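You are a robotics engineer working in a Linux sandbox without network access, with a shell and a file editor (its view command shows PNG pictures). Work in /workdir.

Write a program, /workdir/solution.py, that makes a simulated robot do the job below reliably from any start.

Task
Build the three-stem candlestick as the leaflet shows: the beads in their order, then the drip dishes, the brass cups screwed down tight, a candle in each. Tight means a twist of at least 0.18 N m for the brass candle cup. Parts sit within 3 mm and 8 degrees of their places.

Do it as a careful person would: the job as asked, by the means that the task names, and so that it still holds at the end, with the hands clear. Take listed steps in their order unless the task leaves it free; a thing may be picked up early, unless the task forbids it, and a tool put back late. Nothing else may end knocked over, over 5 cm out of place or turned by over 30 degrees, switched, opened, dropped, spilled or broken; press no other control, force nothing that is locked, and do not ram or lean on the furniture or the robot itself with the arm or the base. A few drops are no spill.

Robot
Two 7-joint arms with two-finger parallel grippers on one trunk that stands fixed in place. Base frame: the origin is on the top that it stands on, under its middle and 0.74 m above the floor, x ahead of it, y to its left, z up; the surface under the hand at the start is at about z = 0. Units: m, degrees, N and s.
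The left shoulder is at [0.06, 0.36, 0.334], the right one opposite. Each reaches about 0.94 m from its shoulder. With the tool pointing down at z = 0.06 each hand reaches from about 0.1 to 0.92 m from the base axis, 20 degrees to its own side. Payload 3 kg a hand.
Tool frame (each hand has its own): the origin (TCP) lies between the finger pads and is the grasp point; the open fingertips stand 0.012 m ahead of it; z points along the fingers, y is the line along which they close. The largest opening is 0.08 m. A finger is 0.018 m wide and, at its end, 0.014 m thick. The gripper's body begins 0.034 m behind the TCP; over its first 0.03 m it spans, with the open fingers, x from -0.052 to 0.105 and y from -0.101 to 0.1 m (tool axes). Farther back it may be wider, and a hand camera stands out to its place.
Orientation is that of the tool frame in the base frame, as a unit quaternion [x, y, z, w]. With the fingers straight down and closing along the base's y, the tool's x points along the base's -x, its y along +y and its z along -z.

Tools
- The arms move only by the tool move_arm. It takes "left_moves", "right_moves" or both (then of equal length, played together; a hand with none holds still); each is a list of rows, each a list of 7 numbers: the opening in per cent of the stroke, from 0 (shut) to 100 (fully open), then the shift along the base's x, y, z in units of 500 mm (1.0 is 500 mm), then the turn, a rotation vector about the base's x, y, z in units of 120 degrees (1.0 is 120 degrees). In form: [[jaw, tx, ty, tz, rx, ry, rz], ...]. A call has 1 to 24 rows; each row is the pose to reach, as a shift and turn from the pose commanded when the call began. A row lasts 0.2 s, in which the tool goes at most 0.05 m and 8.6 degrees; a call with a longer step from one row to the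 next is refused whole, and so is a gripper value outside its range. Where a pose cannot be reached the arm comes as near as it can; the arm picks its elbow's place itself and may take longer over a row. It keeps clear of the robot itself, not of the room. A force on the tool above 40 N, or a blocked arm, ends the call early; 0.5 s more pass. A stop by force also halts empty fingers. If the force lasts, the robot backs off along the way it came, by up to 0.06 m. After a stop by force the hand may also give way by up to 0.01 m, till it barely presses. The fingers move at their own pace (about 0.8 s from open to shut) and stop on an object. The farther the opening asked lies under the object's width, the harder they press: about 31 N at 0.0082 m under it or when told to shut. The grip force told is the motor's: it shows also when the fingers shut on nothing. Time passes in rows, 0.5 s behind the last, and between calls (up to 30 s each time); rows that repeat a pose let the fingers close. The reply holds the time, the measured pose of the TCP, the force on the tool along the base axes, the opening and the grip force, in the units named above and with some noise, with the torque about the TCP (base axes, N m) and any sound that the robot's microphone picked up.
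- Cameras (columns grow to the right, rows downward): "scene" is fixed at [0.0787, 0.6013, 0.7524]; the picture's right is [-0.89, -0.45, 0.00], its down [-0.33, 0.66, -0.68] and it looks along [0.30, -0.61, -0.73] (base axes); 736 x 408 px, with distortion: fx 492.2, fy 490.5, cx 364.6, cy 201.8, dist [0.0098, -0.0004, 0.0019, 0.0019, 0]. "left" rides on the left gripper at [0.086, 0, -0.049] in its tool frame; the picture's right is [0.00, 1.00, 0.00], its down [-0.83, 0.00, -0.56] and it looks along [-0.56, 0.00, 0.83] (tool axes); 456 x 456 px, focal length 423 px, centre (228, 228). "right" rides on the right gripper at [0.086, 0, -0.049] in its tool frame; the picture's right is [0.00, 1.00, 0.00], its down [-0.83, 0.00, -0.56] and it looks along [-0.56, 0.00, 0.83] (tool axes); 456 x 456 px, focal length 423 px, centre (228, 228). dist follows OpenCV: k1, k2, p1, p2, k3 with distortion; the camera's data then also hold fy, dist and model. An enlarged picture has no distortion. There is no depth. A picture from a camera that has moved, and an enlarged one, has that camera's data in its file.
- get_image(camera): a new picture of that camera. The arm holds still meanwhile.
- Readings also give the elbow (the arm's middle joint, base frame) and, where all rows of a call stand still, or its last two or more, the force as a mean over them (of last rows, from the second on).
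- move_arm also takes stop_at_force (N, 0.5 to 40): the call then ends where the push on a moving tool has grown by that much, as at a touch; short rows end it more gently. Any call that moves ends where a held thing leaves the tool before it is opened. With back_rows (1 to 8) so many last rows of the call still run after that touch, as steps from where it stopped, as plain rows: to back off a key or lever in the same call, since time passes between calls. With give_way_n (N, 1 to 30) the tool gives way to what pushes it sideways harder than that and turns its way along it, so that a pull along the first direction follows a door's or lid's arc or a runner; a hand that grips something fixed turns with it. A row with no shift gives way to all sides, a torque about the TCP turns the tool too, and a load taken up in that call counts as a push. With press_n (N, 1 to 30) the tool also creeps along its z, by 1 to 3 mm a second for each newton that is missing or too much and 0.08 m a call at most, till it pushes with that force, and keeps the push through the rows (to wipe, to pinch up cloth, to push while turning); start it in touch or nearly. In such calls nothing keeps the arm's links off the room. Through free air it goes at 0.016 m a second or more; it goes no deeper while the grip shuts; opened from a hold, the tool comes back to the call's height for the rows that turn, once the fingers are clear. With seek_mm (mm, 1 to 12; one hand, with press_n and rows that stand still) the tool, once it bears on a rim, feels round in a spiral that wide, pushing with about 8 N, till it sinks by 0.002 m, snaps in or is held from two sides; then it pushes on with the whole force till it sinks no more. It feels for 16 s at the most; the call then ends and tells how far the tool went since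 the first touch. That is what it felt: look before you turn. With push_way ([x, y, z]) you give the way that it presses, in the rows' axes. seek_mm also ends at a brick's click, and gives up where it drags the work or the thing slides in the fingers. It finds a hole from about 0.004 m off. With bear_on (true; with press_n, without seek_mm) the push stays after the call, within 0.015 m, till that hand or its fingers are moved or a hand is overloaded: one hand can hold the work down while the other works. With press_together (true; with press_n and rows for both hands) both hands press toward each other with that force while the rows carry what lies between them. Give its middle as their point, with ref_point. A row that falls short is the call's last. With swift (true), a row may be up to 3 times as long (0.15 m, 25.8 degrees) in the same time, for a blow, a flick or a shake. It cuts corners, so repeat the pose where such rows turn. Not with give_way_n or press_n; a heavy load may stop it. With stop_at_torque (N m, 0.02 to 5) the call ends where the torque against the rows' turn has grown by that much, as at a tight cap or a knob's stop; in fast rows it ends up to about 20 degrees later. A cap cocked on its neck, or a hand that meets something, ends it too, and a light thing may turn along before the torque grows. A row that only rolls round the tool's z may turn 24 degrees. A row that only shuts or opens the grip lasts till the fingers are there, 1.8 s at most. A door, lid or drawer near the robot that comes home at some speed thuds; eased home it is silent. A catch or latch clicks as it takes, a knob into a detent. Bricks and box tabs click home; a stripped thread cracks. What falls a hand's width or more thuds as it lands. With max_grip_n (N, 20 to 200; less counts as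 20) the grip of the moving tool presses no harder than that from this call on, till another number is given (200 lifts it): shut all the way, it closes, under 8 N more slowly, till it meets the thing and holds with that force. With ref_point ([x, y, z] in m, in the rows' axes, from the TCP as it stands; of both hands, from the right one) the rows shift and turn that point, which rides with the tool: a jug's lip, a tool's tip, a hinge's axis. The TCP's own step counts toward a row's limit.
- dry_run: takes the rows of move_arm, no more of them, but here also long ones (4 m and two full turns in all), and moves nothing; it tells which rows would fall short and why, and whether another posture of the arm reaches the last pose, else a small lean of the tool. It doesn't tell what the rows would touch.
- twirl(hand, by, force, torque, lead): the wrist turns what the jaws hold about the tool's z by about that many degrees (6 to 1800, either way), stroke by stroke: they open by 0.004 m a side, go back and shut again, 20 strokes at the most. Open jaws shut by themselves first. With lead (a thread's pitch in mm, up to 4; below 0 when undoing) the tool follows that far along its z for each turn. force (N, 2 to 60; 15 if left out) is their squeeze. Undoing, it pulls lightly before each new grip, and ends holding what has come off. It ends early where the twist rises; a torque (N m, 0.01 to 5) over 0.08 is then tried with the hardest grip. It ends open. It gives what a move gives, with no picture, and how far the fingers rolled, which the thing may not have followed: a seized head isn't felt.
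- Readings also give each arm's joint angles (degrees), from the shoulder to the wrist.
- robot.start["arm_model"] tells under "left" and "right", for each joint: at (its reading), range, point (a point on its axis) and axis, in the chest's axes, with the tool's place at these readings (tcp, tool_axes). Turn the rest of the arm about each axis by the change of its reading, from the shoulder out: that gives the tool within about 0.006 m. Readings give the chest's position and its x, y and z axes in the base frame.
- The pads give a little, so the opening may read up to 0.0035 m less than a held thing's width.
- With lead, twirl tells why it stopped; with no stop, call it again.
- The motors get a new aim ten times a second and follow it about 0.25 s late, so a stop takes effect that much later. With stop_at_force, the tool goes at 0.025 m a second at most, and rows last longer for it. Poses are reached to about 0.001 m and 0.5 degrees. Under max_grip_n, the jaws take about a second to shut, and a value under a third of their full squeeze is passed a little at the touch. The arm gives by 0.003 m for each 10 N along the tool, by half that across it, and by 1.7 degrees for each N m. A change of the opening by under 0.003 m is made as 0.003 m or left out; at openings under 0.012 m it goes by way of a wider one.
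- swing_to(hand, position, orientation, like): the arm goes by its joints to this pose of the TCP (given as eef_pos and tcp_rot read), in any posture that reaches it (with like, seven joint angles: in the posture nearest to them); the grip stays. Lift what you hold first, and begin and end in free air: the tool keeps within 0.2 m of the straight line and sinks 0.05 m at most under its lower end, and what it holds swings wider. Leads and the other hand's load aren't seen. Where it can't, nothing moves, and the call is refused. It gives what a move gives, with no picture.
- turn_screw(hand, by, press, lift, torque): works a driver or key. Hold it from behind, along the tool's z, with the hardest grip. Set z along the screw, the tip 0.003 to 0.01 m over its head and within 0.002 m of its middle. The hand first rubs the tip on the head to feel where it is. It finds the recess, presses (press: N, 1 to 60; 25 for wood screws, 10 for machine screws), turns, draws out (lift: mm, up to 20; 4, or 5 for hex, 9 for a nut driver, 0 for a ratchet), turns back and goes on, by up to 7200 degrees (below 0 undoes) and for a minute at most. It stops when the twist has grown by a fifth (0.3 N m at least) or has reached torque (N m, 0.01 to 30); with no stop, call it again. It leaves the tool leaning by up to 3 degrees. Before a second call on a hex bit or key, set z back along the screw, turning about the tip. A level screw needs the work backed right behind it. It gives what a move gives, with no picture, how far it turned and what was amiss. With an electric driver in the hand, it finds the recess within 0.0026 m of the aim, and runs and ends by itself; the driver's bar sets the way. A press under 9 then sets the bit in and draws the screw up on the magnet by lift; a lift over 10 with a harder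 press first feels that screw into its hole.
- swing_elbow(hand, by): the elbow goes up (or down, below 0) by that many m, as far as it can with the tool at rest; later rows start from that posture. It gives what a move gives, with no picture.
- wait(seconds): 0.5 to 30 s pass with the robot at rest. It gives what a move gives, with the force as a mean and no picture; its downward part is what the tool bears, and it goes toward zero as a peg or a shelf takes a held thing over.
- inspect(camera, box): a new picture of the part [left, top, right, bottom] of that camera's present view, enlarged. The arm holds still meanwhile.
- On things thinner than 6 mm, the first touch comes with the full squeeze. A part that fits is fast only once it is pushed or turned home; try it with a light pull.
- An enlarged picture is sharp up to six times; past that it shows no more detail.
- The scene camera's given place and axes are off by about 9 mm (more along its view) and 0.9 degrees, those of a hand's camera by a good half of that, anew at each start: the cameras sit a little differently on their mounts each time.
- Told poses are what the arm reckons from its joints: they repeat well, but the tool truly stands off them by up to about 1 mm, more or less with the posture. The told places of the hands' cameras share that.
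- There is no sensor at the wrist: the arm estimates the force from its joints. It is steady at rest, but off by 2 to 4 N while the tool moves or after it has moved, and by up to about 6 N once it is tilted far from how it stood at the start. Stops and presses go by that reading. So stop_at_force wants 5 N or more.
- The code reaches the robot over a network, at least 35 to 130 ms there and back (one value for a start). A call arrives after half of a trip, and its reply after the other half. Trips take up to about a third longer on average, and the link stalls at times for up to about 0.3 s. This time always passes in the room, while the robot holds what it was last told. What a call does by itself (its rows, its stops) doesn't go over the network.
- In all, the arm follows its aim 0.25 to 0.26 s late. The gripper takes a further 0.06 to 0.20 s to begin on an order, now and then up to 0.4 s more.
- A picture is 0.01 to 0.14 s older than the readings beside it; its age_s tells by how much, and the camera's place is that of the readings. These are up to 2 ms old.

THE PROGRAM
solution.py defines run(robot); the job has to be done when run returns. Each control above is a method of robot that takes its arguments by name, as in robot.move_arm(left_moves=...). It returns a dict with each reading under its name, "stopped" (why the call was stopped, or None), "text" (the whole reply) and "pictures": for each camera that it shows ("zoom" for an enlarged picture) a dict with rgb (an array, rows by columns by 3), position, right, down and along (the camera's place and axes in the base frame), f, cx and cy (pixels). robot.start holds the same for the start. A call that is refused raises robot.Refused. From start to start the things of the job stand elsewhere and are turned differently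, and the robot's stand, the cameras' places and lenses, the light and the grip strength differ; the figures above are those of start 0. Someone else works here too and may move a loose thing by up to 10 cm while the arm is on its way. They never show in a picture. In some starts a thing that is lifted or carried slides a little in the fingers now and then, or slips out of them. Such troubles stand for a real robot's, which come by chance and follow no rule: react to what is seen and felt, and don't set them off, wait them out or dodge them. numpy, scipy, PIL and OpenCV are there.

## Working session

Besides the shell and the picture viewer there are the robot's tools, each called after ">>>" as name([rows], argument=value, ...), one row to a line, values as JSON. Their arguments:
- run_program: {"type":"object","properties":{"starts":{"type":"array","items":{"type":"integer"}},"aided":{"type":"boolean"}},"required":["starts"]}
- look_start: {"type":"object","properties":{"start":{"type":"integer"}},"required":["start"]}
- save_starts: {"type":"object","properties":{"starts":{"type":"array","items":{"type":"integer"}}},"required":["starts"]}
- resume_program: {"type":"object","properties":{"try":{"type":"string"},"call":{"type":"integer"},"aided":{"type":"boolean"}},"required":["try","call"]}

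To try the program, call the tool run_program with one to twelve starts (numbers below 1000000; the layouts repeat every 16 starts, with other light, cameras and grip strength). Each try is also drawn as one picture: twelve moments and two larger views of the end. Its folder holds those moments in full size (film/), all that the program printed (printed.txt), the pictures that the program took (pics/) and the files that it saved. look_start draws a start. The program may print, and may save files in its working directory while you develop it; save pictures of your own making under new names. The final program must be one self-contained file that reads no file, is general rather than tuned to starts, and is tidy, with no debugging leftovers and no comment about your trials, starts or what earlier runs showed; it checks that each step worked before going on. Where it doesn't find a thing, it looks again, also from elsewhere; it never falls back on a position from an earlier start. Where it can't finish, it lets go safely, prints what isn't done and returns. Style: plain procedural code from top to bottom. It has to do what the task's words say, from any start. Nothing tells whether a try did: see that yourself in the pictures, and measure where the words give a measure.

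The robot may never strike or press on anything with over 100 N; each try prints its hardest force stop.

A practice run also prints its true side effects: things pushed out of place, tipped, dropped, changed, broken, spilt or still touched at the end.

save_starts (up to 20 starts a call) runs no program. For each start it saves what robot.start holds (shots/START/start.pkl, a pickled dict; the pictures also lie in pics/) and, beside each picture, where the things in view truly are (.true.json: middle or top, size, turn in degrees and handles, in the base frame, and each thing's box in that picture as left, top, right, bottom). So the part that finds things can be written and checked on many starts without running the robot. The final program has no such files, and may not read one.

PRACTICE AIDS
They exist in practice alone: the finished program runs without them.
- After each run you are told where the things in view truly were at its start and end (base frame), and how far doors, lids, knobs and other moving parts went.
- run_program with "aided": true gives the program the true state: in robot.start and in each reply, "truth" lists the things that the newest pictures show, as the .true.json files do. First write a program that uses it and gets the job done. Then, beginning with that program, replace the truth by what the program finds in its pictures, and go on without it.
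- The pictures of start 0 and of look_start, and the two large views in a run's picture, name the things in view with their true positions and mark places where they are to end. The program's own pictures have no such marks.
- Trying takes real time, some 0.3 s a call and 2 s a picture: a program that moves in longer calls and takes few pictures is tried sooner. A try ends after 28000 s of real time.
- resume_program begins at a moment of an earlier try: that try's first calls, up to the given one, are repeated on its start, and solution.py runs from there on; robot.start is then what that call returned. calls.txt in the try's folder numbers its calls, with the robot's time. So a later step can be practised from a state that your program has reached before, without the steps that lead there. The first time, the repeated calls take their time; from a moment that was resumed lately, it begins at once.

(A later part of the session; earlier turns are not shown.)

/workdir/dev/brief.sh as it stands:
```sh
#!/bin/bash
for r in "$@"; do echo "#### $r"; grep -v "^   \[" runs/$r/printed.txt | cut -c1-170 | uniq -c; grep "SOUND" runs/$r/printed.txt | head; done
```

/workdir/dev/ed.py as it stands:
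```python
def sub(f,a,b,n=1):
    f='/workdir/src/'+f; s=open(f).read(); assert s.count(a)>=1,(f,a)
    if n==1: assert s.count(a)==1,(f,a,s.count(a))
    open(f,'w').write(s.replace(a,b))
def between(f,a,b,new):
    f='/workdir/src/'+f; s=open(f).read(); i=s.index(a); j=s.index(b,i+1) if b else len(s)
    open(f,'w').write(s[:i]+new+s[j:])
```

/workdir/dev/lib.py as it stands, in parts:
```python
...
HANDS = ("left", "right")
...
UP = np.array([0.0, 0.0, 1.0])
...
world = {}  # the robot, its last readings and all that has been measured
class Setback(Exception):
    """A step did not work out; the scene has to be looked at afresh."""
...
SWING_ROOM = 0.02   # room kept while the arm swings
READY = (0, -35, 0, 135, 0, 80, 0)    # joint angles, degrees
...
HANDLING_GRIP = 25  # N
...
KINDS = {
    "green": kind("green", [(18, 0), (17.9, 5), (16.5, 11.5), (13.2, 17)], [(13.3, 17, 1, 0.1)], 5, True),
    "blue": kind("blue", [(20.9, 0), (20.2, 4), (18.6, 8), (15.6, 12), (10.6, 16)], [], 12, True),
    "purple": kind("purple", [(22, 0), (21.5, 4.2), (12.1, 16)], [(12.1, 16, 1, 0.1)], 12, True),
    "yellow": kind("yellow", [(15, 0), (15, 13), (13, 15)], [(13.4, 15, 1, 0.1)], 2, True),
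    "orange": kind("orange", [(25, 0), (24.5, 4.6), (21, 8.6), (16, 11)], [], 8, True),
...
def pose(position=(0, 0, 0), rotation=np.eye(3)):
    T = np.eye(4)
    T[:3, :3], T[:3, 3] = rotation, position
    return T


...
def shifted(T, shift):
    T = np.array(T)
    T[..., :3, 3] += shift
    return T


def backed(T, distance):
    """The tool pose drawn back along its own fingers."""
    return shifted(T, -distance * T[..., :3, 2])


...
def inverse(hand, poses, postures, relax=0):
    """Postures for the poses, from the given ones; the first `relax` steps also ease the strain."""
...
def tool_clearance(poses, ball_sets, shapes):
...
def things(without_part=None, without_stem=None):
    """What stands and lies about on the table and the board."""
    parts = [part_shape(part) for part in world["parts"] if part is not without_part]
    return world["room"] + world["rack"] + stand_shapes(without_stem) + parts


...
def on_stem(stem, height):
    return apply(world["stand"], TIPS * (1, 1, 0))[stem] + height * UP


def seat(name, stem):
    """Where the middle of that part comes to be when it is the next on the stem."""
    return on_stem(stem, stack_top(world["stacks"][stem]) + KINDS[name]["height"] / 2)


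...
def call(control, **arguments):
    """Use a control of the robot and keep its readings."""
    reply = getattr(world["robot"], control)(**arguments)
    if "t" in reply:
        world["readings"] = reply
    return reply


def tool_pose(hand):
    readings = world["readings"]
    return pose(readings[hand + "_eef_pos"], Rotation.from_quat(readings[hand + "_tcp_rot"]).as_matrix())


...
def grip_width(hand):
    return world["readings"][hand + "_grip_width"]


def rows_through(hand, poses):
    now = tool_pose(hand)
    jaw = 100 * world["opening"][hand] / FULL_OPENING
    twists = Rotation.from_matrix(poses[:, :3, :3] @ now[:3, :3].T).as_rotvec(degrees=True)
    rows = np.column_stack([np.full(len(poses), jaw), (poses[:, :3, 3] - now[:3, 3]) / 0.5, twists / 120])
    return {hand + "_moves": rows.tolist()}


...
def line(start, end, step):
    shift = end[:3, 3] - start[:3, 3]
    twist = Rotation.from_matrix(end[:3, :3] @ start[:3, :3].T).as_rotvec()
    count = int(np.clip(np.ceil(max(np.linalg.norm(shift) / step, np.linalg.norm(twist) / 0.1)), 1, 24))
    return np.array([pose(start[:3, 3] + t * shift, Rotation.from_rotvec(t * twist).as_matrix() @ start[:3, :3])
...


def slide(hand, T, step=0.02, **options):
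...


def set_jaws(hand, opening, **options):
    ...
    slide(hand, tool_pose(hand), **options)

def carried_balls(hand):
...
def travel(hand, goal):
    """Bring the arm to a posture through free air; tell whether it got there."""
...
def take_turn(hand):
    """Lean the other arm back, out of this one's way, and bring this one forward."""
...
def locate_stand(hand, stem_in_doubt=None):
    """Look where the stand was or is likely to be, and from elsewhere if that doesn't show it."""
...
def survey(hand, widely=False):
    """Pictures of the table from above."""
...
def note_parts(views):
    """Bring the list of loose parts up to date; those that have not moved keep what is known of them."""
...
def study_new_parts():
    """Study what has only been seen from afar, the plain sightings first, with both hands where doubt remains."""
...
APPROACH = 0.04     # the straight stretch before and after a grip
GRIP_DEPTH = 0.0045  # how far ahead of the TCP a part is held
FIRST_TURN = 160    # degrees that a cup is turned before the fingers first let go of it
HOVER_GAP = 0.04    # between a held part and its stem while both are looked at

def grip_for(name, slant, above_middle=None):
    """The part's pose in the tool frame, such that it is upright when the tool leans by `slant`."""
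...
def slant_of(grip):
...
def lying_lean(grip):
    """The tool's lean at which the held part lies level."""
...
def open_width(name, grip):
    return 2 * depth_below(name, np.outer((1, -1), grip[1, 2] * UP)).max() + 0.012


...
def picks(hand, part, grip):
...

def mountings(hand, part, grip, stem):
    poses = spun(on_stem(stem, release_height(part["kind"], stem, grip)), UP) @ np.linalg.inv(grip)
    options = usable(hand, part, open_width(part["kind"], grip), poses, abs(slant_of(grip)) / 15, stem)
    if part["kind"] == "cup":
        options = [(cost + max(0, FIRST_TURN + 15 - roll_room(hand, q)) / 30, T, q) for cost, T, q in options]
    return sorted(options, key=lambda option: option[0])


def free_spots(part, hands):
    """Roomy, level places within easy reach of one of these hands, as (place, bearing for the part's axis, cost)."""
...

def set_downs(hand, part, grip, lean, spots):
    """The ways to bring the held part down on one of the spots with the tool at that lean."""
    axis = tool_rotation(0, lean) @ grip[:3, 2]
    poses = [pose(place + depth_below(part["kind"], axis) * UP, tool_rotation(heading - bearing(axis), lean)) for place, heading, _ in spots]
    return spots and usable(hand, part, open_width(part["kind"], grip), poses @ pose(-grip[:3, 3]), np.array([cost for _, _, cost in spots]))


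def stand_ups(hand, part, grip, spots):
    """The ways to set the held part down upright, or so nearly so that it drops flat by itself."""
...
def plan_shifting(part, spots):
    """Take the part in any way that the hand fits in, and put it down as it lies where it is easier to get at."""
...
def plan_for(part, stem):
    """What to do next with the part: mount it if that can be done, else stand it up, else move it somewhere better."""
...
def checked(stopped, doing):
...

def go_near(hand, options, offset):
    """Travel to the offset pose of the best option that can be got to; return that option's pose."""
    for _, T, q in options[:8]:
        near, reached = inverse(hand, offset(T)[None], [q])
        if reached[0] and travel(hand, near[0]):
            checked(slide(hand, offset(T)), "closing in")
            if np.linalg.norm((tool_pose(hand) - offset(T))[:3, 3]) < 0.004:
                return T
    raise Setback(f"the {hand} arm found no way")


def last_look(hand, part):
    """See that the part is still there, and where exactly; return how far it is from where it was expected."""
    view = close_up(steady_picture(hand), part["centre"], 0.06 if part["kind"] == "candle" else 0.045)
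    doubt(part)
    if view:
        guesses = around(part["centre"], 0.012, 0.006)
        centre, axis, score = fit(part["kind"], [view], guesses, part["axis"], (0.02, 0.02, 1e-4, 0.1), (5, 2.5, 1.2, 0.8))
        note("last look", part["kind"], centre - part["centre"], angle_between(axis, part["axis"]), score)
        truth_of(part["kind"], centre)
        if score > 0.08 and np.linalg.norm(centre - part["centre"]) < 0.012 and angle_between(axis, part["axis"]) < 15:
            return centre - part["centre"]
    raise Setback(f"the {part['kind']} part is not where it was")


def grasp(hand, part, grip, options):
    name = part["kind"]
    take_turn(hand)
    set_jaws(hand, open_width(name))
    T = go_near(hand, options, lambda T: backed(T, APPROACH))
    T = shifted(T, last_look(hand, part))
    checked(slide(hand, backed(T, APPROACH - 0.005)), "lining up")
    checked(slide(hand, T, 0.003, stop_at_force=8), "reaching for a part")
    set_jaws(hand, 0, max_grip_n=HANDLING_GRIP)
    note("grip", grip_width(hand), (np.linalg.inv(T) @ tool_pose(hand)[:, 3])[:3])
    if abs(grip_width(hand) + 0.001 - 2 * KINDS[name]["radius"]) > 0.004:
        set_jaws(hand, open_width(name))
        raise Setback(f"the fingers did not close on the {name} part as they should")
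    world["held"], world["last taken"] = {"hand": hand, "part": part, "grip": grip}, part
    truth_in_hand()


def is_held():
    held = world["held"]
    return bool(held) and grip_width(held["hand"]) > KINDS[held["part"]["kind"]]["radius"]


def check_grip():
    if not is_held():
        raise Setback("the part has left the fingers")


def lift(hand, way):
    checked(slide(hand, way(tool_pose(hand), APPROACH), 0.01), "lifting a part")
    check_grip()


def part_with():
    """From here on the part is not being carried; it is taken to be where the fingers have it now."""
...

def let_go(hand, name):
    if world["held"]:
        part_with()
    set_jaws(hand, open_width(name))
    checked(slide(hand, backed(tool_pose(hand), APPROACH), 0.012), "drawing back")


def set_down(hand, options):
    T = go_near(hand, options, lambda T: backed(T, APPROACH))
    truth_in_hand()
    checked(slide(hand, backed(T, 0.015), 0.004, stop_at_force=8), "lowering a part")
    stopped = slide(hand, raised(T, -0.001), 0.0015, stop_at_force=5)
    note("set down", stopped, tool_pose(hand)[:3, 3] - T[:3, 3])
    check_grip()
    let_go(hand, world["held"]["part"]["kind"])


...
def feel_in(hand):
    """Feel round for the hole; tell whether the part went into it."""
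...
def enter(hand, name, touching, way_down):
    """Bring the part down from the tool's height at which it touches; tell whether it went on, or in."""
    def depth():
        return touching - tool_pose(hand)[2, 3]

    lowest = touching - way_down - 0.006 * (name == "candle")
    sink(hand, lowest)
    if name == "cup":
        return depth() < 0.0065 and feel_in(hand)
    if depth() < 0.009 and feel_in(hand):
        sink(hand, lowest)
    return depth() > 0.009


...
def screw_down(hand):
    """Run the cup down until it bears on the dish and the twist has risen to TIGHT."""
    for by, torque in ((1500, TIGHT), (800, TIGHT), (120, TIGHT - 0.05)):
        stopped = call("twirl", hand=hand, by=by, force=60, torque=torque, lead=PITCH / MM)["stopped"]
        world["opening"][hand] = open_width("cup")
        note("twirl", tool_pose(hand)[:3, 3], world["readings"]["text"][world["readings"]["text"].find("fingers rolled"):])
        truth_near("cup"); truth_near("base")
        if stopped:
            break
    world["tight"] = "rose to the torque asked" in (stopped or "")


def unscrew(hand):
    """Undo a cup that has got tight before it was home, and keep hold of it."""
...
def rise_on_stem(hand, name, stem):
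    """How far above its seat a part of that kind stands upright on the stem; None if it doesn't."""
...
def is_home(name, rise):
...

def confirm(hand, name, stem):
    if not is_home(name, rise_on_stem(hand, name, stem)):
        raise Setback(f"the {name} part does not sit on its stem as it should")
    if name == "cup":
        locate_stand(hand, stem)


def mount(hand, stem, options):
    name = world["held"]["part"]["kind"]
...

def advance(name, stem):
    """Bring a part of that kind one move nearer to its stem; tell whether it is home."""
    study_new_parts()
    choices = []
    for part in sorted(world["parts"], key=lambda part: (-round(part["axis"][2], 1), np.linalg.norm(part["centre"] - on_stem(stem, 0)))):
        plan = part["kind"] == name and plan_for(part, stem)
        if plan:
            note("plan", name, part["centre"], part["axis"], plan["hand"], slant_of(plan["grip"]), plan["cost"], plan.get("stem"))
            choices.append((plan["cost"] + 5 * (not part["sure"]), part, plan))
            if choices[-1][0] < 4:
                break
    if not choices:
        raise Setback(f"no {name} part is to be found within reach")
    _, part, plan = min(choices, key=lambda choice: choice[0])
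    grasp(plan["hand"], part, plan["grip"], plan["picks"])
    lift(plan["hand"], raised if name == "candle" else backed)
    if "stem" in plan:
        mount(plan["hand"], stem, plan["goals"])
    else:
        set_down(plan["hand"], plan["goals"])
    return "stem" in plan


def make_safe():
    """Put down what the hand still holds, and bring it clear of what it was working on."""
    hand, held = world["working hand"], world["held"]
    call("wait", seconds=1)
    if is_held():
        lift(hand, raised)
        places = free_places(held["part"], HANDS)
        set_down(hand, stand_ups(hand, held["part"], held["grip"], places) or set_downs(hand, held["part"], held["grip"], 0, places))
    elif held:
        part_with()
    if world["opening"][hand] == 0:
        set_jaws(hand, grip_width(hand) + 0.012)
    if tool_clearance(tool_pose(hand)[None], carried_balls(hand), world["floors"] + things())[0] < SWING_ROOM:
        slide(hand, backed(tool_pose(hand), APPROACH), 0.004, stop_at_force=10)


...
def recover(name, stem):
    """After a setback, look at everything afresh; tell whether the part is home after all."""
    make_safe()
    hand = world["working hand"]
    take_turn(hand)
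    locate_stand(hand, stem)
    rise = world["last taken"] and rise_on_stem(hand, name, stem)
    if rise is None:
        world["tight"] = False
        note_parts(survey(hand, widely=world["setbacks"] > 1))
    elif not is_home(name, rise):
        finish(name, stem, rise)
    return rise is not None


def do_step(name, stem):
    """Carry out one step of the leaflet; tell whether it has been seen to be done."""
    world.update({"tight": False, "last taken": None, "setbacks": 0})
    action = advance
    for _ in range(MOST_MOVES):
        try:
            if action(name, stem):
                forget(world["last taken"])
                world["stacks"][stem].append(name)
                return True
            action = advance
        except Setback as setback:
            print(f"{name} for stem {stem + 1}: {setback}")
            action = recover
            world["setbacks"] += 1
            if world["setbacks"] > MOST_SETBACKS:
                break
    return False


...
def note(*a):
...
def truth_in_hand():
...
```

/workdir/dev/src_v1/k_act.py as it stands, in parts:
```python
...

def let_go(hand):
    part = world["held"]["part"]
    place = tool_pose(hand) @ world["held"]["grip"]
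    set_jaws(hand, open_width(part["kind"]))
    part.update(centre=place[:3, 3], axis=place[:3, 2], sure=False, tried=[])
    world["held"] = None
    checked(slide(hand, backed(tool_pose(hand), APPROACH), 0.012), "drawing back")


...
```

```bash
cd /workdir && python3 - <<'EOF'
exec(open('/workdir/dev/ed.py').read())
sub('j_plan.py','.max() + 0.012','.max() + JAW_PLAY')
sub('j_plan.py','GRIP_DEPTH = 0.0045','JAW_PLAY = 0.012    # how much wider than a part the fingers open\nGRIP_DEPTH = 0.0045')
between('k_act.py','def go_near','def last_look','''def is_at(hand, T):
    return np.linalg.norm((tool_pose(hand) - T)[:3, 3]) < 0.0035


def can_slide(hand, T):
    text = call("dry_run", **rows_through(hand, line(tool_pose(hand), T, 0.01)))["text"]
    note("dry run", text if "fall short" in text else "")
    return "fall short" not in text


def go_near(hand, options, offset):
    """Travel to the offset pose of the best option that can be got to; return that option's pose."""
    for _, T, q in options[:8]:
        world["tried"][hand].append(T)
        near, reached = inverse(hand, offset(T)[None], [q])
        if reached[0] and travel(hand, near[0]):
            checked(slide(hand, offset(T)), "closing in")
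            if is_at(hand, offset(T)) and can_slide(hand, T):
                return T
    raise Setback(f"the {hand} arm found no way")


''')
between('k_act.py','def grasp','def check_grip','''def grasp(hand, part, grip, options):
    name, shape = part["kind"], KINDS[part["kind"]]
    opening = open_width(name, grip)
    narrowest = min(2 * shape["radius"], shape["height"] if abs(grip[1, 2]) > 0.3 else 1)
    take_turn(hand)
    set_jaws(hand, opening)
    T = go_near(hand, options, lambda T: backed(T, APPROACH))
    T = shifted(T, last_look(hand, part))
    checked(slide(hand, backed(T, APPROACH - 0.005)), "lining up")
    checked(slide(hand, T, 0.003, stop_at_force=8), "reaching for a part")
    if not is_at(hand, T):
        raise Setback(f"the hand did not get down to the {name} part")
    set_jaws(hand, 0, max_grip_n=HANDLING_GRIP)
    note("grip", grip_width(hand), (np.linalg.inv(T) @ tool_pose(hand)[:, 3])[:3])
    if not narrowest - 0.005 < grip_width(hand) < opening - JAW_PLAY + 0.003:
        set_jaws(hand, opening)
        raise Setback(f"the fingers did not close on the {name} part as they should")
    short_by = (np.linalg.inv(tool_pose(hand)) @ T)[:3, 3] * (1, 0, 1)
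    world["held"], world["last taken"] = {"hand": hand, "part": part, "grip": shifted(grip, short_by)}, part
    truth_in_hand()


def is_held():
    held = world["held"]
    return bool(held) and grip_width(held["hand"]) > 0.008


''')
sub('k_act.py','''def lift(hand, way):
    checked(slide(hand, way(tool_pose(hand), APPROACH), 0.01), "lifting a part")''','''def lift(hand, way, distance=APPROACH):
    checked(slide(hand, way(tool_pose(hand), distance), 0.01), "lifting a part")''')
between('k_act.py','def let_go','def set_down','''def let_go(hand):
    if world["held"]:
        part_with()
    set_jaws(hand, grip_width(hand) + JAW_PLAY)
    checked(slide(hand, backed(tool_pose(hand), APPROACH), 0.012), "drawing back")


''')
sub('k_act.py','let_go(hand, world["held"]["part"]["kind"])','let_go(hand)')
sub('k_act.py','let_go(hand, name)','let_go(hand)')
sub('k_act.py','return depth() < 0.0065 and feel_in(hand)','return depth() < 0.0065 and (depth() > 0.0022 or feel_in(hand))')
sub('k_act.py','world["opening"][hand] = open_width("cup")','world["opening"][hand] = grip_width(hand)')
between('k_act.py','def confirm','def mount','''def confirm(hand, name, stem):
    if name == "cup":
        locate_stand(hand, stem)
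    if not is_home(name, rise_on_stem(hand, name, stem)):
        raise Setback(f"the {name} part does not sit on its stem as it should")


''')
between('l_job.py','def advance','def do_step','''def next_move(name, stem):
    """The part to take next, and the plan for it: one of that kind if any can be got at, else one that is in the way."""
    wanted = [part for part in world["parts"] if part["kind"] == name]
    choices = []
    for part in sorted(wanted, key=lambda part: (-round(part["axis"][2], 1), np.linalg.norm(part["centre"] - on_stem(stem, 0)))):
        plan = plan_for(part, stem)
        if plan:
            note("plan", name, part["centre"], part["axis"], plan["hand"], slant_of(plan["grip"]), plan["grip"][1, 2], plan["cost"], plan.get("stem"))
            choices.append((plan["cost"] + 5 * (not part["sure"]), part, plan))
            if choices[-1][0] < 4:
                break
    if choices:
        return min(choices, key=lambda choice: choice[0])[1:]
    for part in wanted:
        for other in sorted(world["parts"], key=lambda other: np.linalg.norm(other["centre"] - part["centre"]))[1:]:
            spots = [spot for spot in free_spots(other, HANDS) if np.linalg.norm(spot[0] - part["centre"]) > 0.2]
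            plan = np.linalg.norm(other["centre"] - part["centre"]) < 0.15 and plan_shifting(other, spots)
            if plan:
                return other, plan
    raise Setback(f"no {name} part is to be found within reach")


def advance(name, stem):
    """Bring a part of that kind one move nearer to its stem; tell whether it is home."""
    study_new_parts()
    part, plan = next_move(name, stem)
    grasp(plan["hand"], part, plan["grip"], plan["picks"])
    lift(plan["hand"], raised if part["kind"] == "candle" else backed)
    if "stem" in plan:
        mount(plan["hand"], stem, plan["goals"])
    else:
        set_down(plan["hand"], plan["goals"])
    return "stem" in plan


def get_clear(hand):
    """Bring the hand, with what it still holds, clear of what it was working on."""
    call("wait", seconds=1)
    if world["held"] and not is_held():
        part_with()
    if not world["held"] and world["opening"][hand] == 0:
        set_jaws(hand, grip_width(hand) + JAW_PLAY)
    if tool_clearance(tool_pose(hand)[None], carried_balls(hand), world["floors"] + things())[0] < SWING_ROOM:
        slide(hand, (raised if world["held"] else backed)(tool_pose(hand), OFF_STEM), 0.008)


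def put_down(hand):
    """Put what the hand still holds on a free spot."""
    if world["held"]:
        part, grip = world["held"]["part"], world["held"]["grip"]
        spots = free_spots(part, HANDS)
        set_down(hand, stand_ups(hand, part, grip, spots) or set_downs(hand, part, grip, lying_lean(grip), spots))


def finish(name, stem, rise):
    """Take hold of a part that is on its stem but not home; screw it down, or take it off to start afresh."""
    part, grip = world["last taken"], grip_for(name, 0)
    part.update(centre=seat(name, stem) + rise * UP, axis=UP)
    options = {hand: picks(hand, part, grip) for hand in HANDS}
    hand = min(HANDS, key=lambda hand: options[hand][0][0] if options[hand] else np.inf)
    grasp(hand, part, grip, options[hand])
    if name != "cup" or world["tight"]:
        if name == "cup":
            unscrew(hand)
        lift(hand, raised, OFF_STEM)
        mount(hand, stem, mountings(hand, part, grip, stem))
    else:
        part_with()
        screw_down(hand)
        let_go(hand)
        confirm(hand, name, stem)


def recover(name, stem):
    """After a setback, look at everything afresh; tell whether the part is home after all."""
    hand = world["working hand"]
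    get_clear(hand)
    take_turn(hand)
    locate_stand(hand, stem)
    rise = rise_on_stem(hand, name, stem) if world["last taken"] and not world["held"] else None
    if rise is None:
        world["tight"] = False
        put_down(hand)
        note_parts(survey(hand, widely=world["setbacks"] > 1))
    elif not is_home(name, rise):
        finish(name, stem, rise)
    return rise is not None


''')
sub('l_job.py','"last taken": None, "setbacks": 0}','"last taken": None, "setbacks": 0, "tried": {hand: [] for hand in HANDS}}')
sub('l_job.py','''    make_safe()
    take_turn(world["working hand"])
    travel(world["working hand"], np.radians(READY))''','''    hand = world["working hand"]
    get_clear(hand)
    put_down(hand)
    take_turn(hand)
    travel(hand, np.radians(READY))''')
sub('l_job.py','set_jaws(hand, grip_width(hand) + 0.012)','set_jaws(hand, grip_width(hand) + JAW_PLAY)')
sub('j_plan.py','HOVER_GAP = 0.04 ','OFF_STEM = 0.06     # a lift that takes any held part off its stem\nHOVER_GAP = 0.04 ')
EOF
dev/build.sh dev/lib.py dev/note.py; dev/build.sh solution.py dev/note.py dev/live.py; python3 -m pyflakes solution.py 2>&1 | head; python3 -c "import ast;ast.parse(open('/workdir/solution.py').read())"
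```

```text
python3.13: No module named pyflakes
```

>>> run_program(starts=[0,3,13], aided=true)

```text
start 0: the program ran to its end; ended at 1499 s after 889 calls; force stops 0; side effects: none; picture: runs/037_start0/film.png
truly, at the start (base frame, m): green barrel bead middle [0.434, 0.318, 0.029], turned -92.0 degrees; blue round bead middle [0.467, 0.07, 0.028], turned 14.0 degrees; drip dish middle [0.275, 0.049, 0.02], turned 88.0 degrees; purple spindle bead middle [0.361, 0.172, 0.028], turned 43.0 degrees; yellow drum bead middle [0.367, -0.29, 0.027], turned -1.0 degrees; orange disc bead middle [0.368, 0.26, 0.023], turned -157.0 degrees; drip dish middle [0.196, 0.159, 0.012], turned -102.0 degrees; green barrel bead middle [0.472, -0.106, 0.029], turned -157.0 degrees; blue round bead middle [0.489, 0.162, 0.028], turned 164.0 degrees; drip dish middle [0.246, -0.119, 0.02], turned -80.0 degrees; red candle middle [0.28, -0.175, 0.053], turned -90.0 degrees; red candle middle [0.28, -0.225, 0.053], turned -90.0 degrees; red candle middle [0.28, -0.275, 0.053], turned -90.0 degrees; brass candle cup middle [0.293, 0.155, 0.026], turned 0.0 degrees; brass candle cup middle [0.278, 0.204, 0.026], turned -4.0 degrees; brass candle cup middle [0.189, 0.288, 0.014], turned 58.0 degrees
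truly, at the end (base frame, m): green barrel bead middle [0.384, 0.091, 0.059], turned -9.0 degrees; blue round bead middle [0.385, -0.089, 0.092], turned -46.0 degrees; drip dish middle [0.384, 0.09, 0.116], turned 48.0 degrees; purple spindle bead middle [0.385, 0.0, 0.058], turned 153.0 degrees; yellow drum bead middle [0.384, 0.0, 0.089], turned 9.0 degrees; orange disc bead middle [0.384, 0.0, 0.115], turned -106.0 degrees; drip dish middle [0.384, 0.0, 0.134], turned -124.0 degrees; green barrel bead middle [0.385, -0.09, 0.059], turned -21.0 degrees; blue round bead middle [0.384, 0.09, 0.092], turned -40.0 degrees; drip dish middle [0.384, -0.089, 0.116], turned 71.0 degrees; red candle middle [0.385, -0.09, 0.169], turned -71.0 degrees; red candle middle [0.384, 0.09, 0.169], turned -150.0 degrees; red candle middle [0.384, 0.0, 0.187], turned -75.0 degrees; brass candle cup middle [0.384, 0.09, 0.131], turned 38.0 degrees; brass candle cup middle [0.385, -0.09, 0.131], turned -58.0 degrees; brass candle cup middle [0.385, 0.0, 0.149], turned 138.0 degrees
[1400.5]      truth in hand [0.0, 1.3, -0.0] tilt 0 expected 0.3242
   [1405.2] dry run 
   [1406.3] crown 0 cup [-0.6, -0.3, 0.0] 0.6418
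   [1406.3]      truth in hand [0.1, 1.8, -0.1] tilt 0 expected 0.1146
   [1411.4] sink 0.0062 stopped in row 15 (left hand): the force on the tool changed by as much as was asked; the commanded pose now lies on the row's line, as far along as the tool got [-0.9, -0.1, 1.7]
   [1411.4] put on candle [-0.3, 0.3, 19.8] 0.02
   [1411.4]      truth [0.384, -0.09, 0.169] -71.0 0
   [1420.2] seated candle [-0.3, -0.4, 0.1] 0.2775 0.4547
   [1420.2]      off truth [-1.6, -0.4, 0.1] true tilt 0
   [1420.2] == advance candle 2 call 827
   [1420.2] plan candle [0.2785, -0.2246, 0.053] [0.0, 0.0, 1.0] left 0.0 0.0 0.0853 2
   [1429.5] dry run 
   [1430.7] last look candle [0.0, -0.8, 0.0] 0.1677 0.3758
   [1430.7]      off truth [-1.4, -0.4, 0.0] true tilt 0
   [1436.1] grip 0.0191 [0.2, 0.2, 0.2]
   [1436.1]      truth in hand [-0.1, 1.3, -0.0] tilt 0 expected 0.162
   [1442.7] dry run 
   [1443.8] crown 2 cup [0.5, -0.6, 0.0] 0.5919
   [1443.8]      truth in hand [0.8, 0.1, 0.8] tilt 0 expected 0.1146
   [1448.9] sink 0.0064 stopped in row 15 (left hand): the force on the tool changed by as much as was asked; the commanded pose now lies on the row's line, as far along as the tool got [0.0, -1.2, 1.6]
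   [1448.9] put on candle [-0.1, 0.2, 19.6] 0.02
   [1448.9]      truth [0.384, 0.09, 0.169] -150.0 0
   [1457.4] seated candle [0.6, -0.9, 0.2] 0.138 0.4869
   [1457.4]      off truth [-0.5, -1.0, 0.2] true tilt 0
   [1457.4] == advance candle 1 call 857
   [1457.4] plan candle [0.2783, -0.2748, 0.053] [0.0, 0.0, 1.0] left 0.0 0.0 0.0633 1
   [1465.4] dry run 
   [1466.5] last look candle [0.2, -0.3, 0.0] 0.0957 0.5148
   [1466.5]      off truth [-1.5, -0.1, 0.0] true tilt 0
   [1471.9] grip 0.0191 [0.5, -0.4, -0.3]
   [1471.9]      truth in hand [-0.3, 1.8, 0.0] tilt 1 expected 0.162
   [1478.2] dry run 
   [1479.4] crown 1 cup [0.0, -0.7, 0.0] 0.4721
   [1479.4]      truth in hand [-0.2, 1.3, 13.1] tilt 1 expected 0.1621
   [1483.6] sink 0.0168 stopped in row 11 (left hand): the force on the tool changed by as much as was asked; the commanded pose now lies on the row's line, as far along as the tool got [0.8, -0.7, 1.0]
   [1483.6] put on candle [0.0, -0.2, 9.2] 0.02
   [1483.6]      truth [0.384, 0.0, 0.187] -75.0 0
   [1492.6] seated candle [-0.2, -0.1, 0.2] 0.4329 0.4838
   [1492.6]      off truth [-1.0, -0.2, 0.2] true tilt 0

start 3: the program ran to its end; ended at 2143 s after 1150 calls; force stops 0; side effects: none; picture: runs/037_start3/film.png
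truly, at the start (base frame, m): green barrel bead middle [0.442, 0.235, 0.029], turned -147.0 degrees; blue round bead middle [0.484, 0.002, 0.028], turned -46.0 degrees; drip dish middle [0.288, 0.078, 0.02], turned -23.0 degrees; purple spindle bead middle [0.427, 0.12, 0.028], turned 109.0 degrees; yellow drum bead middle [0.445, -0.365, 0.027], turned 75.0 degrees; orange disc bead middle [0.375, 0.22, 0.023], turned -90.0 degrees; drip dish middle [0.27, -0.05, 0.02], turned -90.0 degrees; green barrel bead middle [0.526, -0.258, 0.018], turned -92.0 degrees; blue round bead middle [0.493, 0.156, 0.028], turned 3.0 degrees; drip dish middle [0.197, -0.245, 0.013], turned -167.0 degrees; red candle middle [0.28, -0.225, 0.053], turned -90.0 degrees; red candle middle [0.28, -0.275, 0.053], turned -90.0 degrees; red candle middle [0.28, -0.325, 0.053], turned -90.0 degrees; brass candle cup middle [0.186, 0.129, 0.014], turned -161.0 degrees; brass candle cup middle [0.371, 0.31, 0.014], turned -156.0 degrees; brass candle cup middle [0.319, 0.229, 0.026], turned 26.0 degrees
truly, at the end (base frame, m): green barrel bead middle [0.384, -0.138, 0.059], turned 55.0 degrees; blue round bead middle [0.384, -0.139, 0.092], turned -54.0 degrees; drip dish middle [0.38, 0.043, 0.116], turned -102.0 degrees; purple spindle bead middle [0.383, -0.048, 0.058], turned 179.0 degrees; yellow drum bead middle [0.382, -0.048, 0.089], turned 115.0 degrees; orange disc bead middle [0.382, -0.048, 0.115], turned 121.0 degrees; drip dish middle [0.384, -0.139, 0.116], turned -99.0 degrees; green barrel bead middle [0.38, 0.041, 0.059], turned -37.0 degrees; blue round bead middle [0.38, 0.042, 0.092], turned -19.0 degrees; drip dish middle [0.382, -0.048, 0.134], turned 82.0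 degrees; red candle middle [0.384, -0.138, 0.169], turned -150.0 degrees; red candle middle [0.38, 0.042, 0.169], turned 10.0 degrees; red candle middle [0.382, -0.048, 0.187], turned 120.0 degrees; brass candle cup middle [0.384, -0.138, 0.131], turned 151.0 degrees; brass candle cup middle [0.382, -0.048, 0.149], turned -4.0 degrees; brass candle cup middle [0.38, 0.042, 0.131], turned -17.0 degrees
.4]      truth in hand [-0.5, -0.2, -0.0] tilt 0 expected 0.1146
   [2047.4] dry run 
   [2048.6] crown 0 cup [0.1, 0.5, 0.0] 0.6295
   [2048.6]      truth in hand [-0.0, -0.3, 0.6] tilt 0 expected 0.3624
   [2053.9] sink 0.0062 stopped in row 16 (left hand): the force on the tool changed by as much as was asked; the commanded pose now lies on the row's line, as far along as the tool got [1.6, -0.1, 0.5]
   [2053.9] put on candle [-0.2, 0.3, 19.8] 0.02
   [2053.9]      truth [0.384, -0.138, 0.169] -150.0 0
   [2062.5] seated candle [-0.2, 0.6, 0.4] 0.1151 0.4656
   [2062.5]      off truth [-0.2, 0.3, 0.4] true tilt 0
   [2062.5] == advance candle 2 call 1089
   [2062.5] plan candle [0.28, -0.2743, 0.053] [0.0, 0.0, 1.0] left 0.0 0.0 0.0722 2
   [2068.9] dry run 
   [2070.1] last look candle [-0.3, -0.3, -0.0] 0.4894 0.5058
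   [2070.1]      off truth [-0.3, 0.4, -0.0] true tilt 0
   [2075.8] grip 0.0195 [0.1, -0.3, -0.7]
   [2075.8]      truth in hand [-0.7, -0.1, 0.0] tilt 0 expected 0.2564
   [2081.8] dry run 
   [2083.0] crown 2 cup [-1.5, 1.3, -0.0] 0.4507
   [2083.0]      truth in hand [0.0, 0.1, 0.5] tilt 0 expected 0.2563
   [2088.3] sink 0.006 stopped in row 16 (left hand): the force on the tool changed by as much as was asked; the commanded pose now lies on the row's line, as far along as the tool got [0.9, -1.0, 0.0]
   [2088.3] put on candle [-1.1, 1.0, 20.0] 0.02
   [2088.3]      truth [0.379, 0.042, 0.169] 10.0 0
   [2097.2] seated candle [-0.6, 0.5, 0.5] 0.1505 0.4938
   [2097.2]      off truth [-0.5, 0.2, 0.5] true tilt 0
   [2097.2] == advance candle 1 call 1118
   [2097.2] plan candle [0.2798, -0.3242, 0.053] [0.0, 0.0, 1.0] left 0.0 0.0 0.0718 1
   [2105.6] dry run 
   [2106.8] last look candle [0.1, 0.2, -0.0] 0.3794 0.5195
   [2106.8]      off truth [-0.1, 1.1, -0.0] true tilt 0
   [2112.3] grip 0.0195 [0.2, -0.2, -0.0]
   [2112.3]      truth in hand [1.1, 0.6, -0.0] tilt 0 expected 0.413
   [2122.1] dry run 
   [2123.3] crown 1 cup [-1.5, 1.3, -0.0] 0.4564
   [2123.3]      truth in hand [0.9, 0.1, 0.1] tilt 0 expected 0.1146
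   [2128.6] sink 0.0063 stopped in row 16 (left hand): the force on the tool changed by as much as was asked; the commanded pose now lies on the row's line, as far along as the tool got [3.0, -2.2, 0.6]
   [2128.6] put on candle [-0.7, 0.4, 19.7] 0.02
   [2128.6]      truth [0.381, -0.048, 0.187] 120.0 1
   [2137.3] seated candle [-0.2, 0.3, 0.4] 0.1481 0.4833
   [2137.3]      off truth [-0.2, 0.1, 0.4] true tilt 0

start 13: the program ran to its end; ended at 1922 s after 1028 calls; force stops 0; side effects: none; picture: runs/037_start13/film.png
truly, at the start (base frame, m): green barrel bead middle [0.4, 0.27, 0.029], turned -90.0 degrees; blue round bead middle [0.296, -0.183, 0.028], turned 147.0 degrees; drip dish middle [0.22, 0.09, 0.02], turned -90.0 degrees; purple spindle bead middle [0.325, 0.19, 0.028], turned -90.0 degrees; yellow drum bead middle [0.475, -0.278, 0.015], turned -91.0 degrees; orange disc bead middle [0.325, 0.27, 0.023], turned -90.0 degrees; drip dish middle [0.158, 0.006, 0.017], turned 106.0 degrees; green barrel bead middle [0.417, -0.045, 0.029], turned 64.0 degrees; blue round bead middle [0.421, 0.092, 0.028], turned -64.0 degrees; drip dish middle [0.131, -0.147, 0.008], turned 140.0 degrees; red candle middle [0.23, -0.175, 0.053], turned -90.0 degrees; red candle middle [0.23, -0.225, 0.053], turned -90.0 degrees; red candle middle [0.23, -0.275, 0.053], turned -90.0 degrees; brass candle cup middle [0.087, 0.114, 0.014], turned 3.0 degrees; brass candle cup middle [0.044, 0.248, 0.014], turned 168.0 degrees; brass candle cup middle [0.271, 0.267, 0.026], turned -160.0 degrees
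truly, at the end (base frame, m): green barrel bead middle [0.335, 0.09, 0.059], turned -125.0 degrees; blue round bead middle [0.335, -0.09, 0.092], turned -112.0 degrees; drip dish middle [0.335, 0.089, 0.116], turned -17.0 degrees; purple spindle bead middle [0.335, 0.0, 0.058], turned -109.0 degrees; yellow drum bead middle [0.335, -0.001, 0.089], turned 142.0 degrees; orange disc bead middle [0.335, 0.001, 0.115], turned -160.0 degrees; drip dish middle [0.334, 0.0, 0.134], turned -161.0 degrees; green barrel bead middle [0.335, -0.09, 0.059], turned 6.0 degrees; blue round bead middle [0.335, 0.089, 0.092], turned 176.0 degrees; drip dish middle [0.335, -0.09, 0.116], turned 109.0 degrees; red candle middle [0.23, -0.175, 0.053], turned -90.0 degrees; red candle middle [0.23, -0.225, 0.053], turned -90.0 degrees; red candle middle [0.23, -0.275, 0.053], turned -90.0 degrees; brass candle cup middle [0.399, 0.278, 0.026], turned -51.0 degrees; brass candle cup middle [0.044, 0.248, 0.014], turned 168.0 degrees; brass candle cup middle [0.271, 0.264, 0.026], turned -84.0 degrees
all 948
   [1531.4]      off truth [-0.1, -0.2, 0.0] true tilt 0
   [1531.4] study right dish [0.3819, 0.2188, 0.02] [0.0, 0.0, 1.0] 0.8954 False
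   [1536.4]      off truth [0.1, -0.2, 0.0] true tilt 0
   [1536.4] study right dish [0.3821, 0.2188, 0.02] [0.0, 0.0, 1.0] 0.8695 True
   [1536.4] plan dish [0.3821, 0.2188, 0.02] [0.0, 0.0, 1.0] right 0.0 0.0 0.3029 1
   [1545.4] dry run 
   [1546.6] last look dish [-0.2, 0.0, -0.0] 0.2681 1.0332
   [1546.6]      off truth [-0.2, -0.2, -0.0] true tilt 0
   [1552.4] grip 0.0528 [-0.0, -0.1, 0.1]
   [1552.4]      truth in hand [-0.2, 0.1, -0.0] tilt 0 expected 0.2562
   [1559.1] dry run 
   [1560.4] crown 1 tip [-0.2, -0.2, -0.0] 0.8536
   [1560.4]      truth in hand [-0.4, -0.4, -0.4] tilt 0 expected 0.1146
   [1564.7] sink 0.0004 None [0.2, 0.8, 1.6]
   [1564.7] put on dish [0.4, 0.6, 13.6] 0.014
   [1564.7]      truth [0.334, 0.0, 0.134] -161.0 1
   [1573.6] seated dish [-0.9, -0.8, 0.1] 0.3043 0.8328
   [1573.6]      off truth [0.0, -0.7, 0.1] true tilt 0
   [1573.6] == advance cup 0 call 989
   [1573.6] plan cup [0.0868, 0.1133, 0.0134] [-0.0548, 0.9985, 0.0] left -82.0 0.02 1.6301 None
   [1602.5] dry run 
   [1603.7] last look cup [-0.2, 0.9, 0.0] 0.2584 0.7219
   [1603.7]      off truth [-0.4, 0.2, -0.6] true tilt 90
   [1609.0] grip 0.0274 [-0.0, 0.0, -0.2]
   [1609.0]      truth in hand [0.3, -0.4, -0.6] tilt 90 expected 89.7915
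cup for stem 1: the left arm found no way
   [1610.5] == recover cup 0 call 1005
cup for stem 1: the stand is not to be seen
   [1628.4] == recover cup 0 call 1007
cup for stem 1: the stand is not to be seen
   [1659.7] == recover cup 0 call 1008
cup for stem 1: the stand is not to be seen
   [1689.8] == recover cup 0 call 1009
cup for stem 1: the stand is not to be seen
   [1720.6] == recover cup 0 call 1010
cup for stem 1: the stand is not to be seen
   [1751.9] == recover cup 0 call 1011
cup for stem 1: the stand is not to be seen
   [1783.1] == recover cup 0 call 1012
cup for stem 1: the stand is not to be seen
   [1813.2] == recover cup 0 call 1013
cup for stem 1: the stand is not to be seen
the left arm found no way
   [1912.0] dry run 
   [1912.0]      truth in hand [0.6, 0.5, -1.0] tilt 90 expected 90.2021
   [1916.9] set down None [0.3, -0.0, -0.2]
   [1917.9] NEWPOS 1026 brass candle cup [0.399, 0.278, 0.026] -51.0 90
not done: cup on stem 1
not done: cup on stem 3
not done: cup on stem 2
not done: candle on stem 1
not done: candle on stem 3
not done: candle on stem 2
```

```bash
cd /workdir; dev/brief.sh 037_start0 037_start3 037_start13; awk '$1>=988 && $1<=1028' runs/037_start13/moves.txt | cut -c1-190; grep -n "fall short" runs/037_*/printed.txt | cut -c1-250
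```

```text
#### 037_start0
      1 strokes: 6
      1 strokes: 4
      1 stopped: the twist at the wrist rose to the torque asked for
      1 strokes: 6
      1 strokes: 4
      1 stopped: the twist at the wrist rose to the torque asked for
      2 strokes: 6
      1 stopped: the twist at the wrist rose to the torque asked for
#### 037_start3
      1 green for stem 3: the green part is not where it was
      1 strokes: 6
      1 strokes: 5
      1 stopped: the twist at the wrist rose to the torque asked for
      1 strokes: 6
      1 strokes: 5
      1 stopped: the twist at the wrist rose to the torque asked for
      1 cup for stem 3: the cup part does not sit on its stem as it should
      1 strokes: 6
      1 strokes: 5
      1 strokes: 2
      1 stopped: it has come off its thread and is still held
      1 cup for stem 3: the cup part did not go onto its stem
      1 strokes: 6
      1 strokes: 4
      1 stopped: the twist at the wrist rose to the torque asked for
      2 strokes: 6
      1 stopped: the twist at the wrist rose to the torque asked for
#### 037_start13
      1 yellow for stem 2: stopped while reaching for a part: stopped in row 12 (left hand): the force on the tool changed by as much as was asked; the commanded pose now lies on
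      1 yellow for stem 2: stopped while reaching for a part: stopped in row 13 (left hand): the force on the tool changed by as much as was asked; the commanded pose now lies on
      1 yellow for stem 2: stopped while reaching for a part: stopped in row 11 (right hand): the force on the tool changed by as much as was asked; the commanded pose now lies o
      1 cup for stem 1: the left arm found no way
      8 cup for stem 1: the stand is not to be seen
      1 the left arm found no way
      1 not done: cup on stem 1
      1 not done: cup on stem 3
      1 not done: cup on stem 2
      1 not done: candle on stem 1
      1 not done: candle on stem 3
      1 not done: candle on stem 2
990 1585.8 swing_to right [0.4264, -0.3603, 0.4477] [0.8, -35.1, -0.6, 135.1, -0.3, 79.9, -114.4] 0.0648 [0.3, 0.6, 1.2] None
991 1589.4 move_arm right [0.17, -0.3605, 0.7897] [0.9, -80.0, 0.0, 120.0, -0.7, 79.9, -113.8] 0.0648 [0.0, 1.3, 1.4] None
992 1592.9 move_arm left [0.4275, 0.3599, 0.4487] [1.0, -34.8, -0.9, 134.7, -0.4, 80.3, -113.4] 0.065 [-0.5, -0.8, -0.4] None
993 1593.9 move_arm left [0.4272, 0.3603, 0.448] [1.1, -34.8, -1.0, 134.8, -0.4, 80.2, -113.9] 0.039 [-0.6, -1.0, -1.1] None
994 1597.0 swing_to left [0.4352, 0.1272, 0.3305] [33.0, -24.1, 9.7, 150.8, -54.9, 47.7, -97.5] 0.039 [0.4, -1.7, -1.1] None
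995 1600.3 swing_to left [0.1463, 0.1195, 0.0977] [67.6, 3.4, -6.1, 156.6, -162.4, -13.2, -43.1] 0.039 [-0.3, -1.1, -0.7] None
996 1601.7 swing_to left [0.0865, 0.1199, 0.0571] [54.4, 8.5, 12.2, 163.0, -137.2, -1.4, -64.4] 0.039 [-0.7, -1.0, -1.1] None
997 1602.5 move_arm left [0.0872, 0.1192, 0.0584] [54.5, 8.5, 11.6, 162.7, -137.1, -2.2, -64.9] 0.039 [-0.4, -1.2, -0.4] None
1002 1604.8 move_arm left [0.0863, 0.1196, 0.0524] [52.0, 10.2, 14.7, 162.0, -139.6, -1.0, -62.4] 0.039 [-0.4, -0.8, 0.4] None
1003 1607.8 move_arm left [0.0867, 0.1148, 0.018] [48.4, 19.2, 18.9, 158.9, -143.4, 5.6, -58.7] 0.039 [-1.5, -0.2, -1.6] None
1004 1609.0 move_arm left [0.0866, 0.1149, 0.018] [48.4, 19.2, 18.9, 159.0, -143.4, 5.6, -58.7] 0.0274 [-1.2, -0.2, -1.7] None
1005 1610.5 move_arm left [0.0859, 0.1202, 0.0574] [55.1, 8.4, 10.8, 163.3, -134.9, -1.7, -67.3] 0.0274 [-0.1, -0.6, -2.3] None
1007 1628.4 move_arm left [0.086, 0.1195, 0.104] [162.8, 2.5, -85.1, 159.0, -164.6, -13.6, -24.9] 0.0274 [-1.7, -1.0, -1.7] None
1017 1901.1 move_arm left [0.2833, 0.0313, 0.15] [115.9, -12.4, -68.7, 159.0, -91.4, 18.2, 8.0] 0.0274 [-0.7, -0.6, -2.3] None
1018 1906.5 move_arm left [0.4111, 0.2571, 0.1928] [78.5, -35.7, -66.6, 156.4, -44.6, 52.1, 66.3] 0.0274 [-1.5, -1.3, -2.6] None
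1019 1907.9 move_arm left [0.4049, 0.2824, 0.1994] [71.4, -39.2, -66.5, 157.2, -37.2, 53.3, 77.3] 0.0274 [0.4, -0.6, -2.4] None
1021 1911.2 swing_to left [0.4052, 0.2816, 0.0701] [13.2, 6.4, 0.3, 160.0, 18.5, 19.3, 34.4] 0.0274 [-0.3, -0.7, -2.4] None
1022 1912.0 move_arm left [0.4042, 0.2823, 0.0695] [12.8, 6.5, 0.6, 160.0, 19.9, 19.5, 33.5] 0.0274 [-0.3, -1.1, -2.4] None
1024 1914.1 move_arm left [0.4031, 0.2799, 0.0444] [12.0, 12.0, 2.8, 158.8, 23.8, 15.3, 30.0] 0.0274 [0.0, -0.4, -1.4] None
1025 1916.9 move_arm left [0.4008, 0.2784, 0.0298] [11.7, 15.1, 3.8, 158.3, 25.3, 12.8, 29.6] 0.0274 [-0.6, -1.2, -2.7] None
1026 1917.9 move_arm left [0.4004, 0.2784, 0.0288] [11.6, 15.4, 3.9, 158.2, 25.4, 12.6, 29.5] 0.0393 [-0.6, -1.0, -1.6] None
1027 1919.3 move_arm left [0.4039, 0.2817, 0.0683] [13.8, 6.7, -0.2, 159.9, 19.0, 19.5, 34.4] 0.0393 [-0.5, 0.1, -1.5] None
1028 1921.9 swing_to left [0.4268, 0.3597, 0.4481] [0.2, -34.9, -0.1, 134.9, -0.2, 80.2, 0.2] 0.0393 [-0.4, -0.8, -1.4] None
```

```bash
cd /workdir && grep -n "== " runs/037_start3/printed.txt | awk '{printf "%s ",$0; if (NR%3==0) print ""}' | cut -c1-220; echo; L=$(grep -n "green part is not where" runs/037_start3/printed.txt | cut -d: -f1); sed -n "$((L-12)),$((L+25))p" runs/037_start3/printed.txt | cut -c1-180
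```

```text
109:   [285.4] == advance green 0 call 224 125:   [323.1] == advance green 2 call 255 136:   [364.9] == advance green 2 call 278 
147:   [390.5] == recover green 2 call 296 158:   [458.4] == advance green 2 call 342 178:   [512.1] == advance purple 1 call 380 
194:   [548.1] == advance blue 0 call 410 209:   [583.2] == advance blue 2 call 440 224:   [615.1] == advance yellow 1 call 468 
239:   [658.7] == advance orange 1 call 499 254:   [693.3] == advance dish 0 call 527 269:   [728.7] == advance dish 2 call 557 
284:   [761.5] == advance dish 1 call 587 295:   [802.9] == advance dish 1 call 610 314:   [856.1] == advance cup 0 call 651 
325:   [890.5] == advance cup 0 call 671 343:   [935.4] == advance cup 0 call 699 374:   [1112.4] == advance cup 2 call 748 
385:   [1142.5] == advance cup 2 call 769 417:   [1312.7] == recover cup 2 call 818 443:   [1510.0] == recover cup 2 call 863 
450:   [1593.2] == advance cup 2 call 919 481:   [1772.1] == advance cup 1 call 965 492:   [1799.8] == advance cup 1 call 984 
510:   [1840.5] == advance cup 1 call 1010 541:   [2015.8] == advance candle 0 call 1056 556:   [2062.5] == advance candle 2 call 1089 
571:   [2097.2] == advance candle 1 call 1118 

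   [362.6] set down stopped in row 12 (right hand): the force on the tool changed by as much as was asked; the commanded pose now lies on the row's line, as far along as the tool g
   [363.5] NEWPOS 277 green barrel bead [0.41, -0.271, 0.029] 172.0 180
   [364.9] == advance green 2 call 278
   [378.9]      off truth [-0.2, 1.3, 0.0] true tilt 180
   [378.9] study left green [0.4098, -0.2697, 0.029] [0.0, 0.0, 1.0] 0.8743 False
   [384.6]      off truth [-0.2, 1.4, 0.0] true tilt 180
   [384.6] study left green [0.4098, -0.2696, 0.029] [0.0, 0.0, 1.0] 0.8335 True
   [384.6] plan green [0.4098, -0.2696, 0.029] [0.0, 0.0, 1.0] left 0.0 0.0 0.0781 2
   [388.5] NEWPOS 291 green barrel bead [0.453, -0.241, 0.029] 172.0 180
   [389.3] dry run 
   [390.5] last look green [-13.7, -5.3, -0.0] 0.2995 -0.1118
   [390.5]      off truth [-0.0568, -0.0339, -0.0] true tilt 180
green for stem 3: the green part is not where it was
   [390.5] == recover green 2 call 296
   [398.3] crown 0 tip [-0.6, 1.5, -0.0] 0.6173
   [398.3] crown 1 tip [-0.5, 1.1, 0.0] 0.7625
   [406.0] seated green [0.2, -1.1, 19.8] 0.4042 0.0627
   [406.0]      off truth [-0.0005, 0.1802, 0.0198] true tilt 0
   [415.1] seated green [0.0, -1.7, 3.4] 1.5357 0.0598
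   [415.1]      off truth [-0.0007, 0.1796, 0.0034] true tilt 0
   [422.9] seated green [6.2, 3.6, 21.7] 1.0821 0.0349
   [422.9]      off truth [0.0055, 0.185, 0.0217] true tilt 0
   [427.6] seated green [-0.2, -4.6, 20.0] 1.0632 -0.0365
   [427.6]      off truth [-0.0009, 0.1768, 0.02] true tilt 0
   [458.4] == advance green 2 call 342
   [469.9]      off truth [-0.8, 0.5, 0.0] true tilt 180
   [469.9] study left green [0.4522, -0.2405, 0.029] [0.0, 0.0, 1.0] 0.9448 False
   [474.9]      off truth [-0.6, 0.7, 0.0] true tilt 180
   [474.9] study left green [0.4524, -0.2403, 0.029] [0.0, 0.0, 1.0] 0.8846 True
   [474.9] plan green [0.4524, -0.2403, 0.029] [0.0, 0.0, 1.0] left 0.0 0.0 0.0751 2
   [479.7] dry run 
   [480.9] last look green [-0.2, -0.1, 0.0] 0.9848 0.9348
   [480.9]      off truth [-0.8, 0.6, 0.0] true tilt 180
   [486.5] grip 0.0351 [-0.3, 0.2, 0.1]
   [486.5]      truth in hand [0.8, 0.4, -0.0] tilt 180 expected 0.2562
   [494.1] dry run 
   [495.3] crown 2 tip [1.2, -1.1, 0.0] 0.7467
   [495.3]      truth in hand [0.7, -0.8, -0.1] tilt 180 expected 0.162
```

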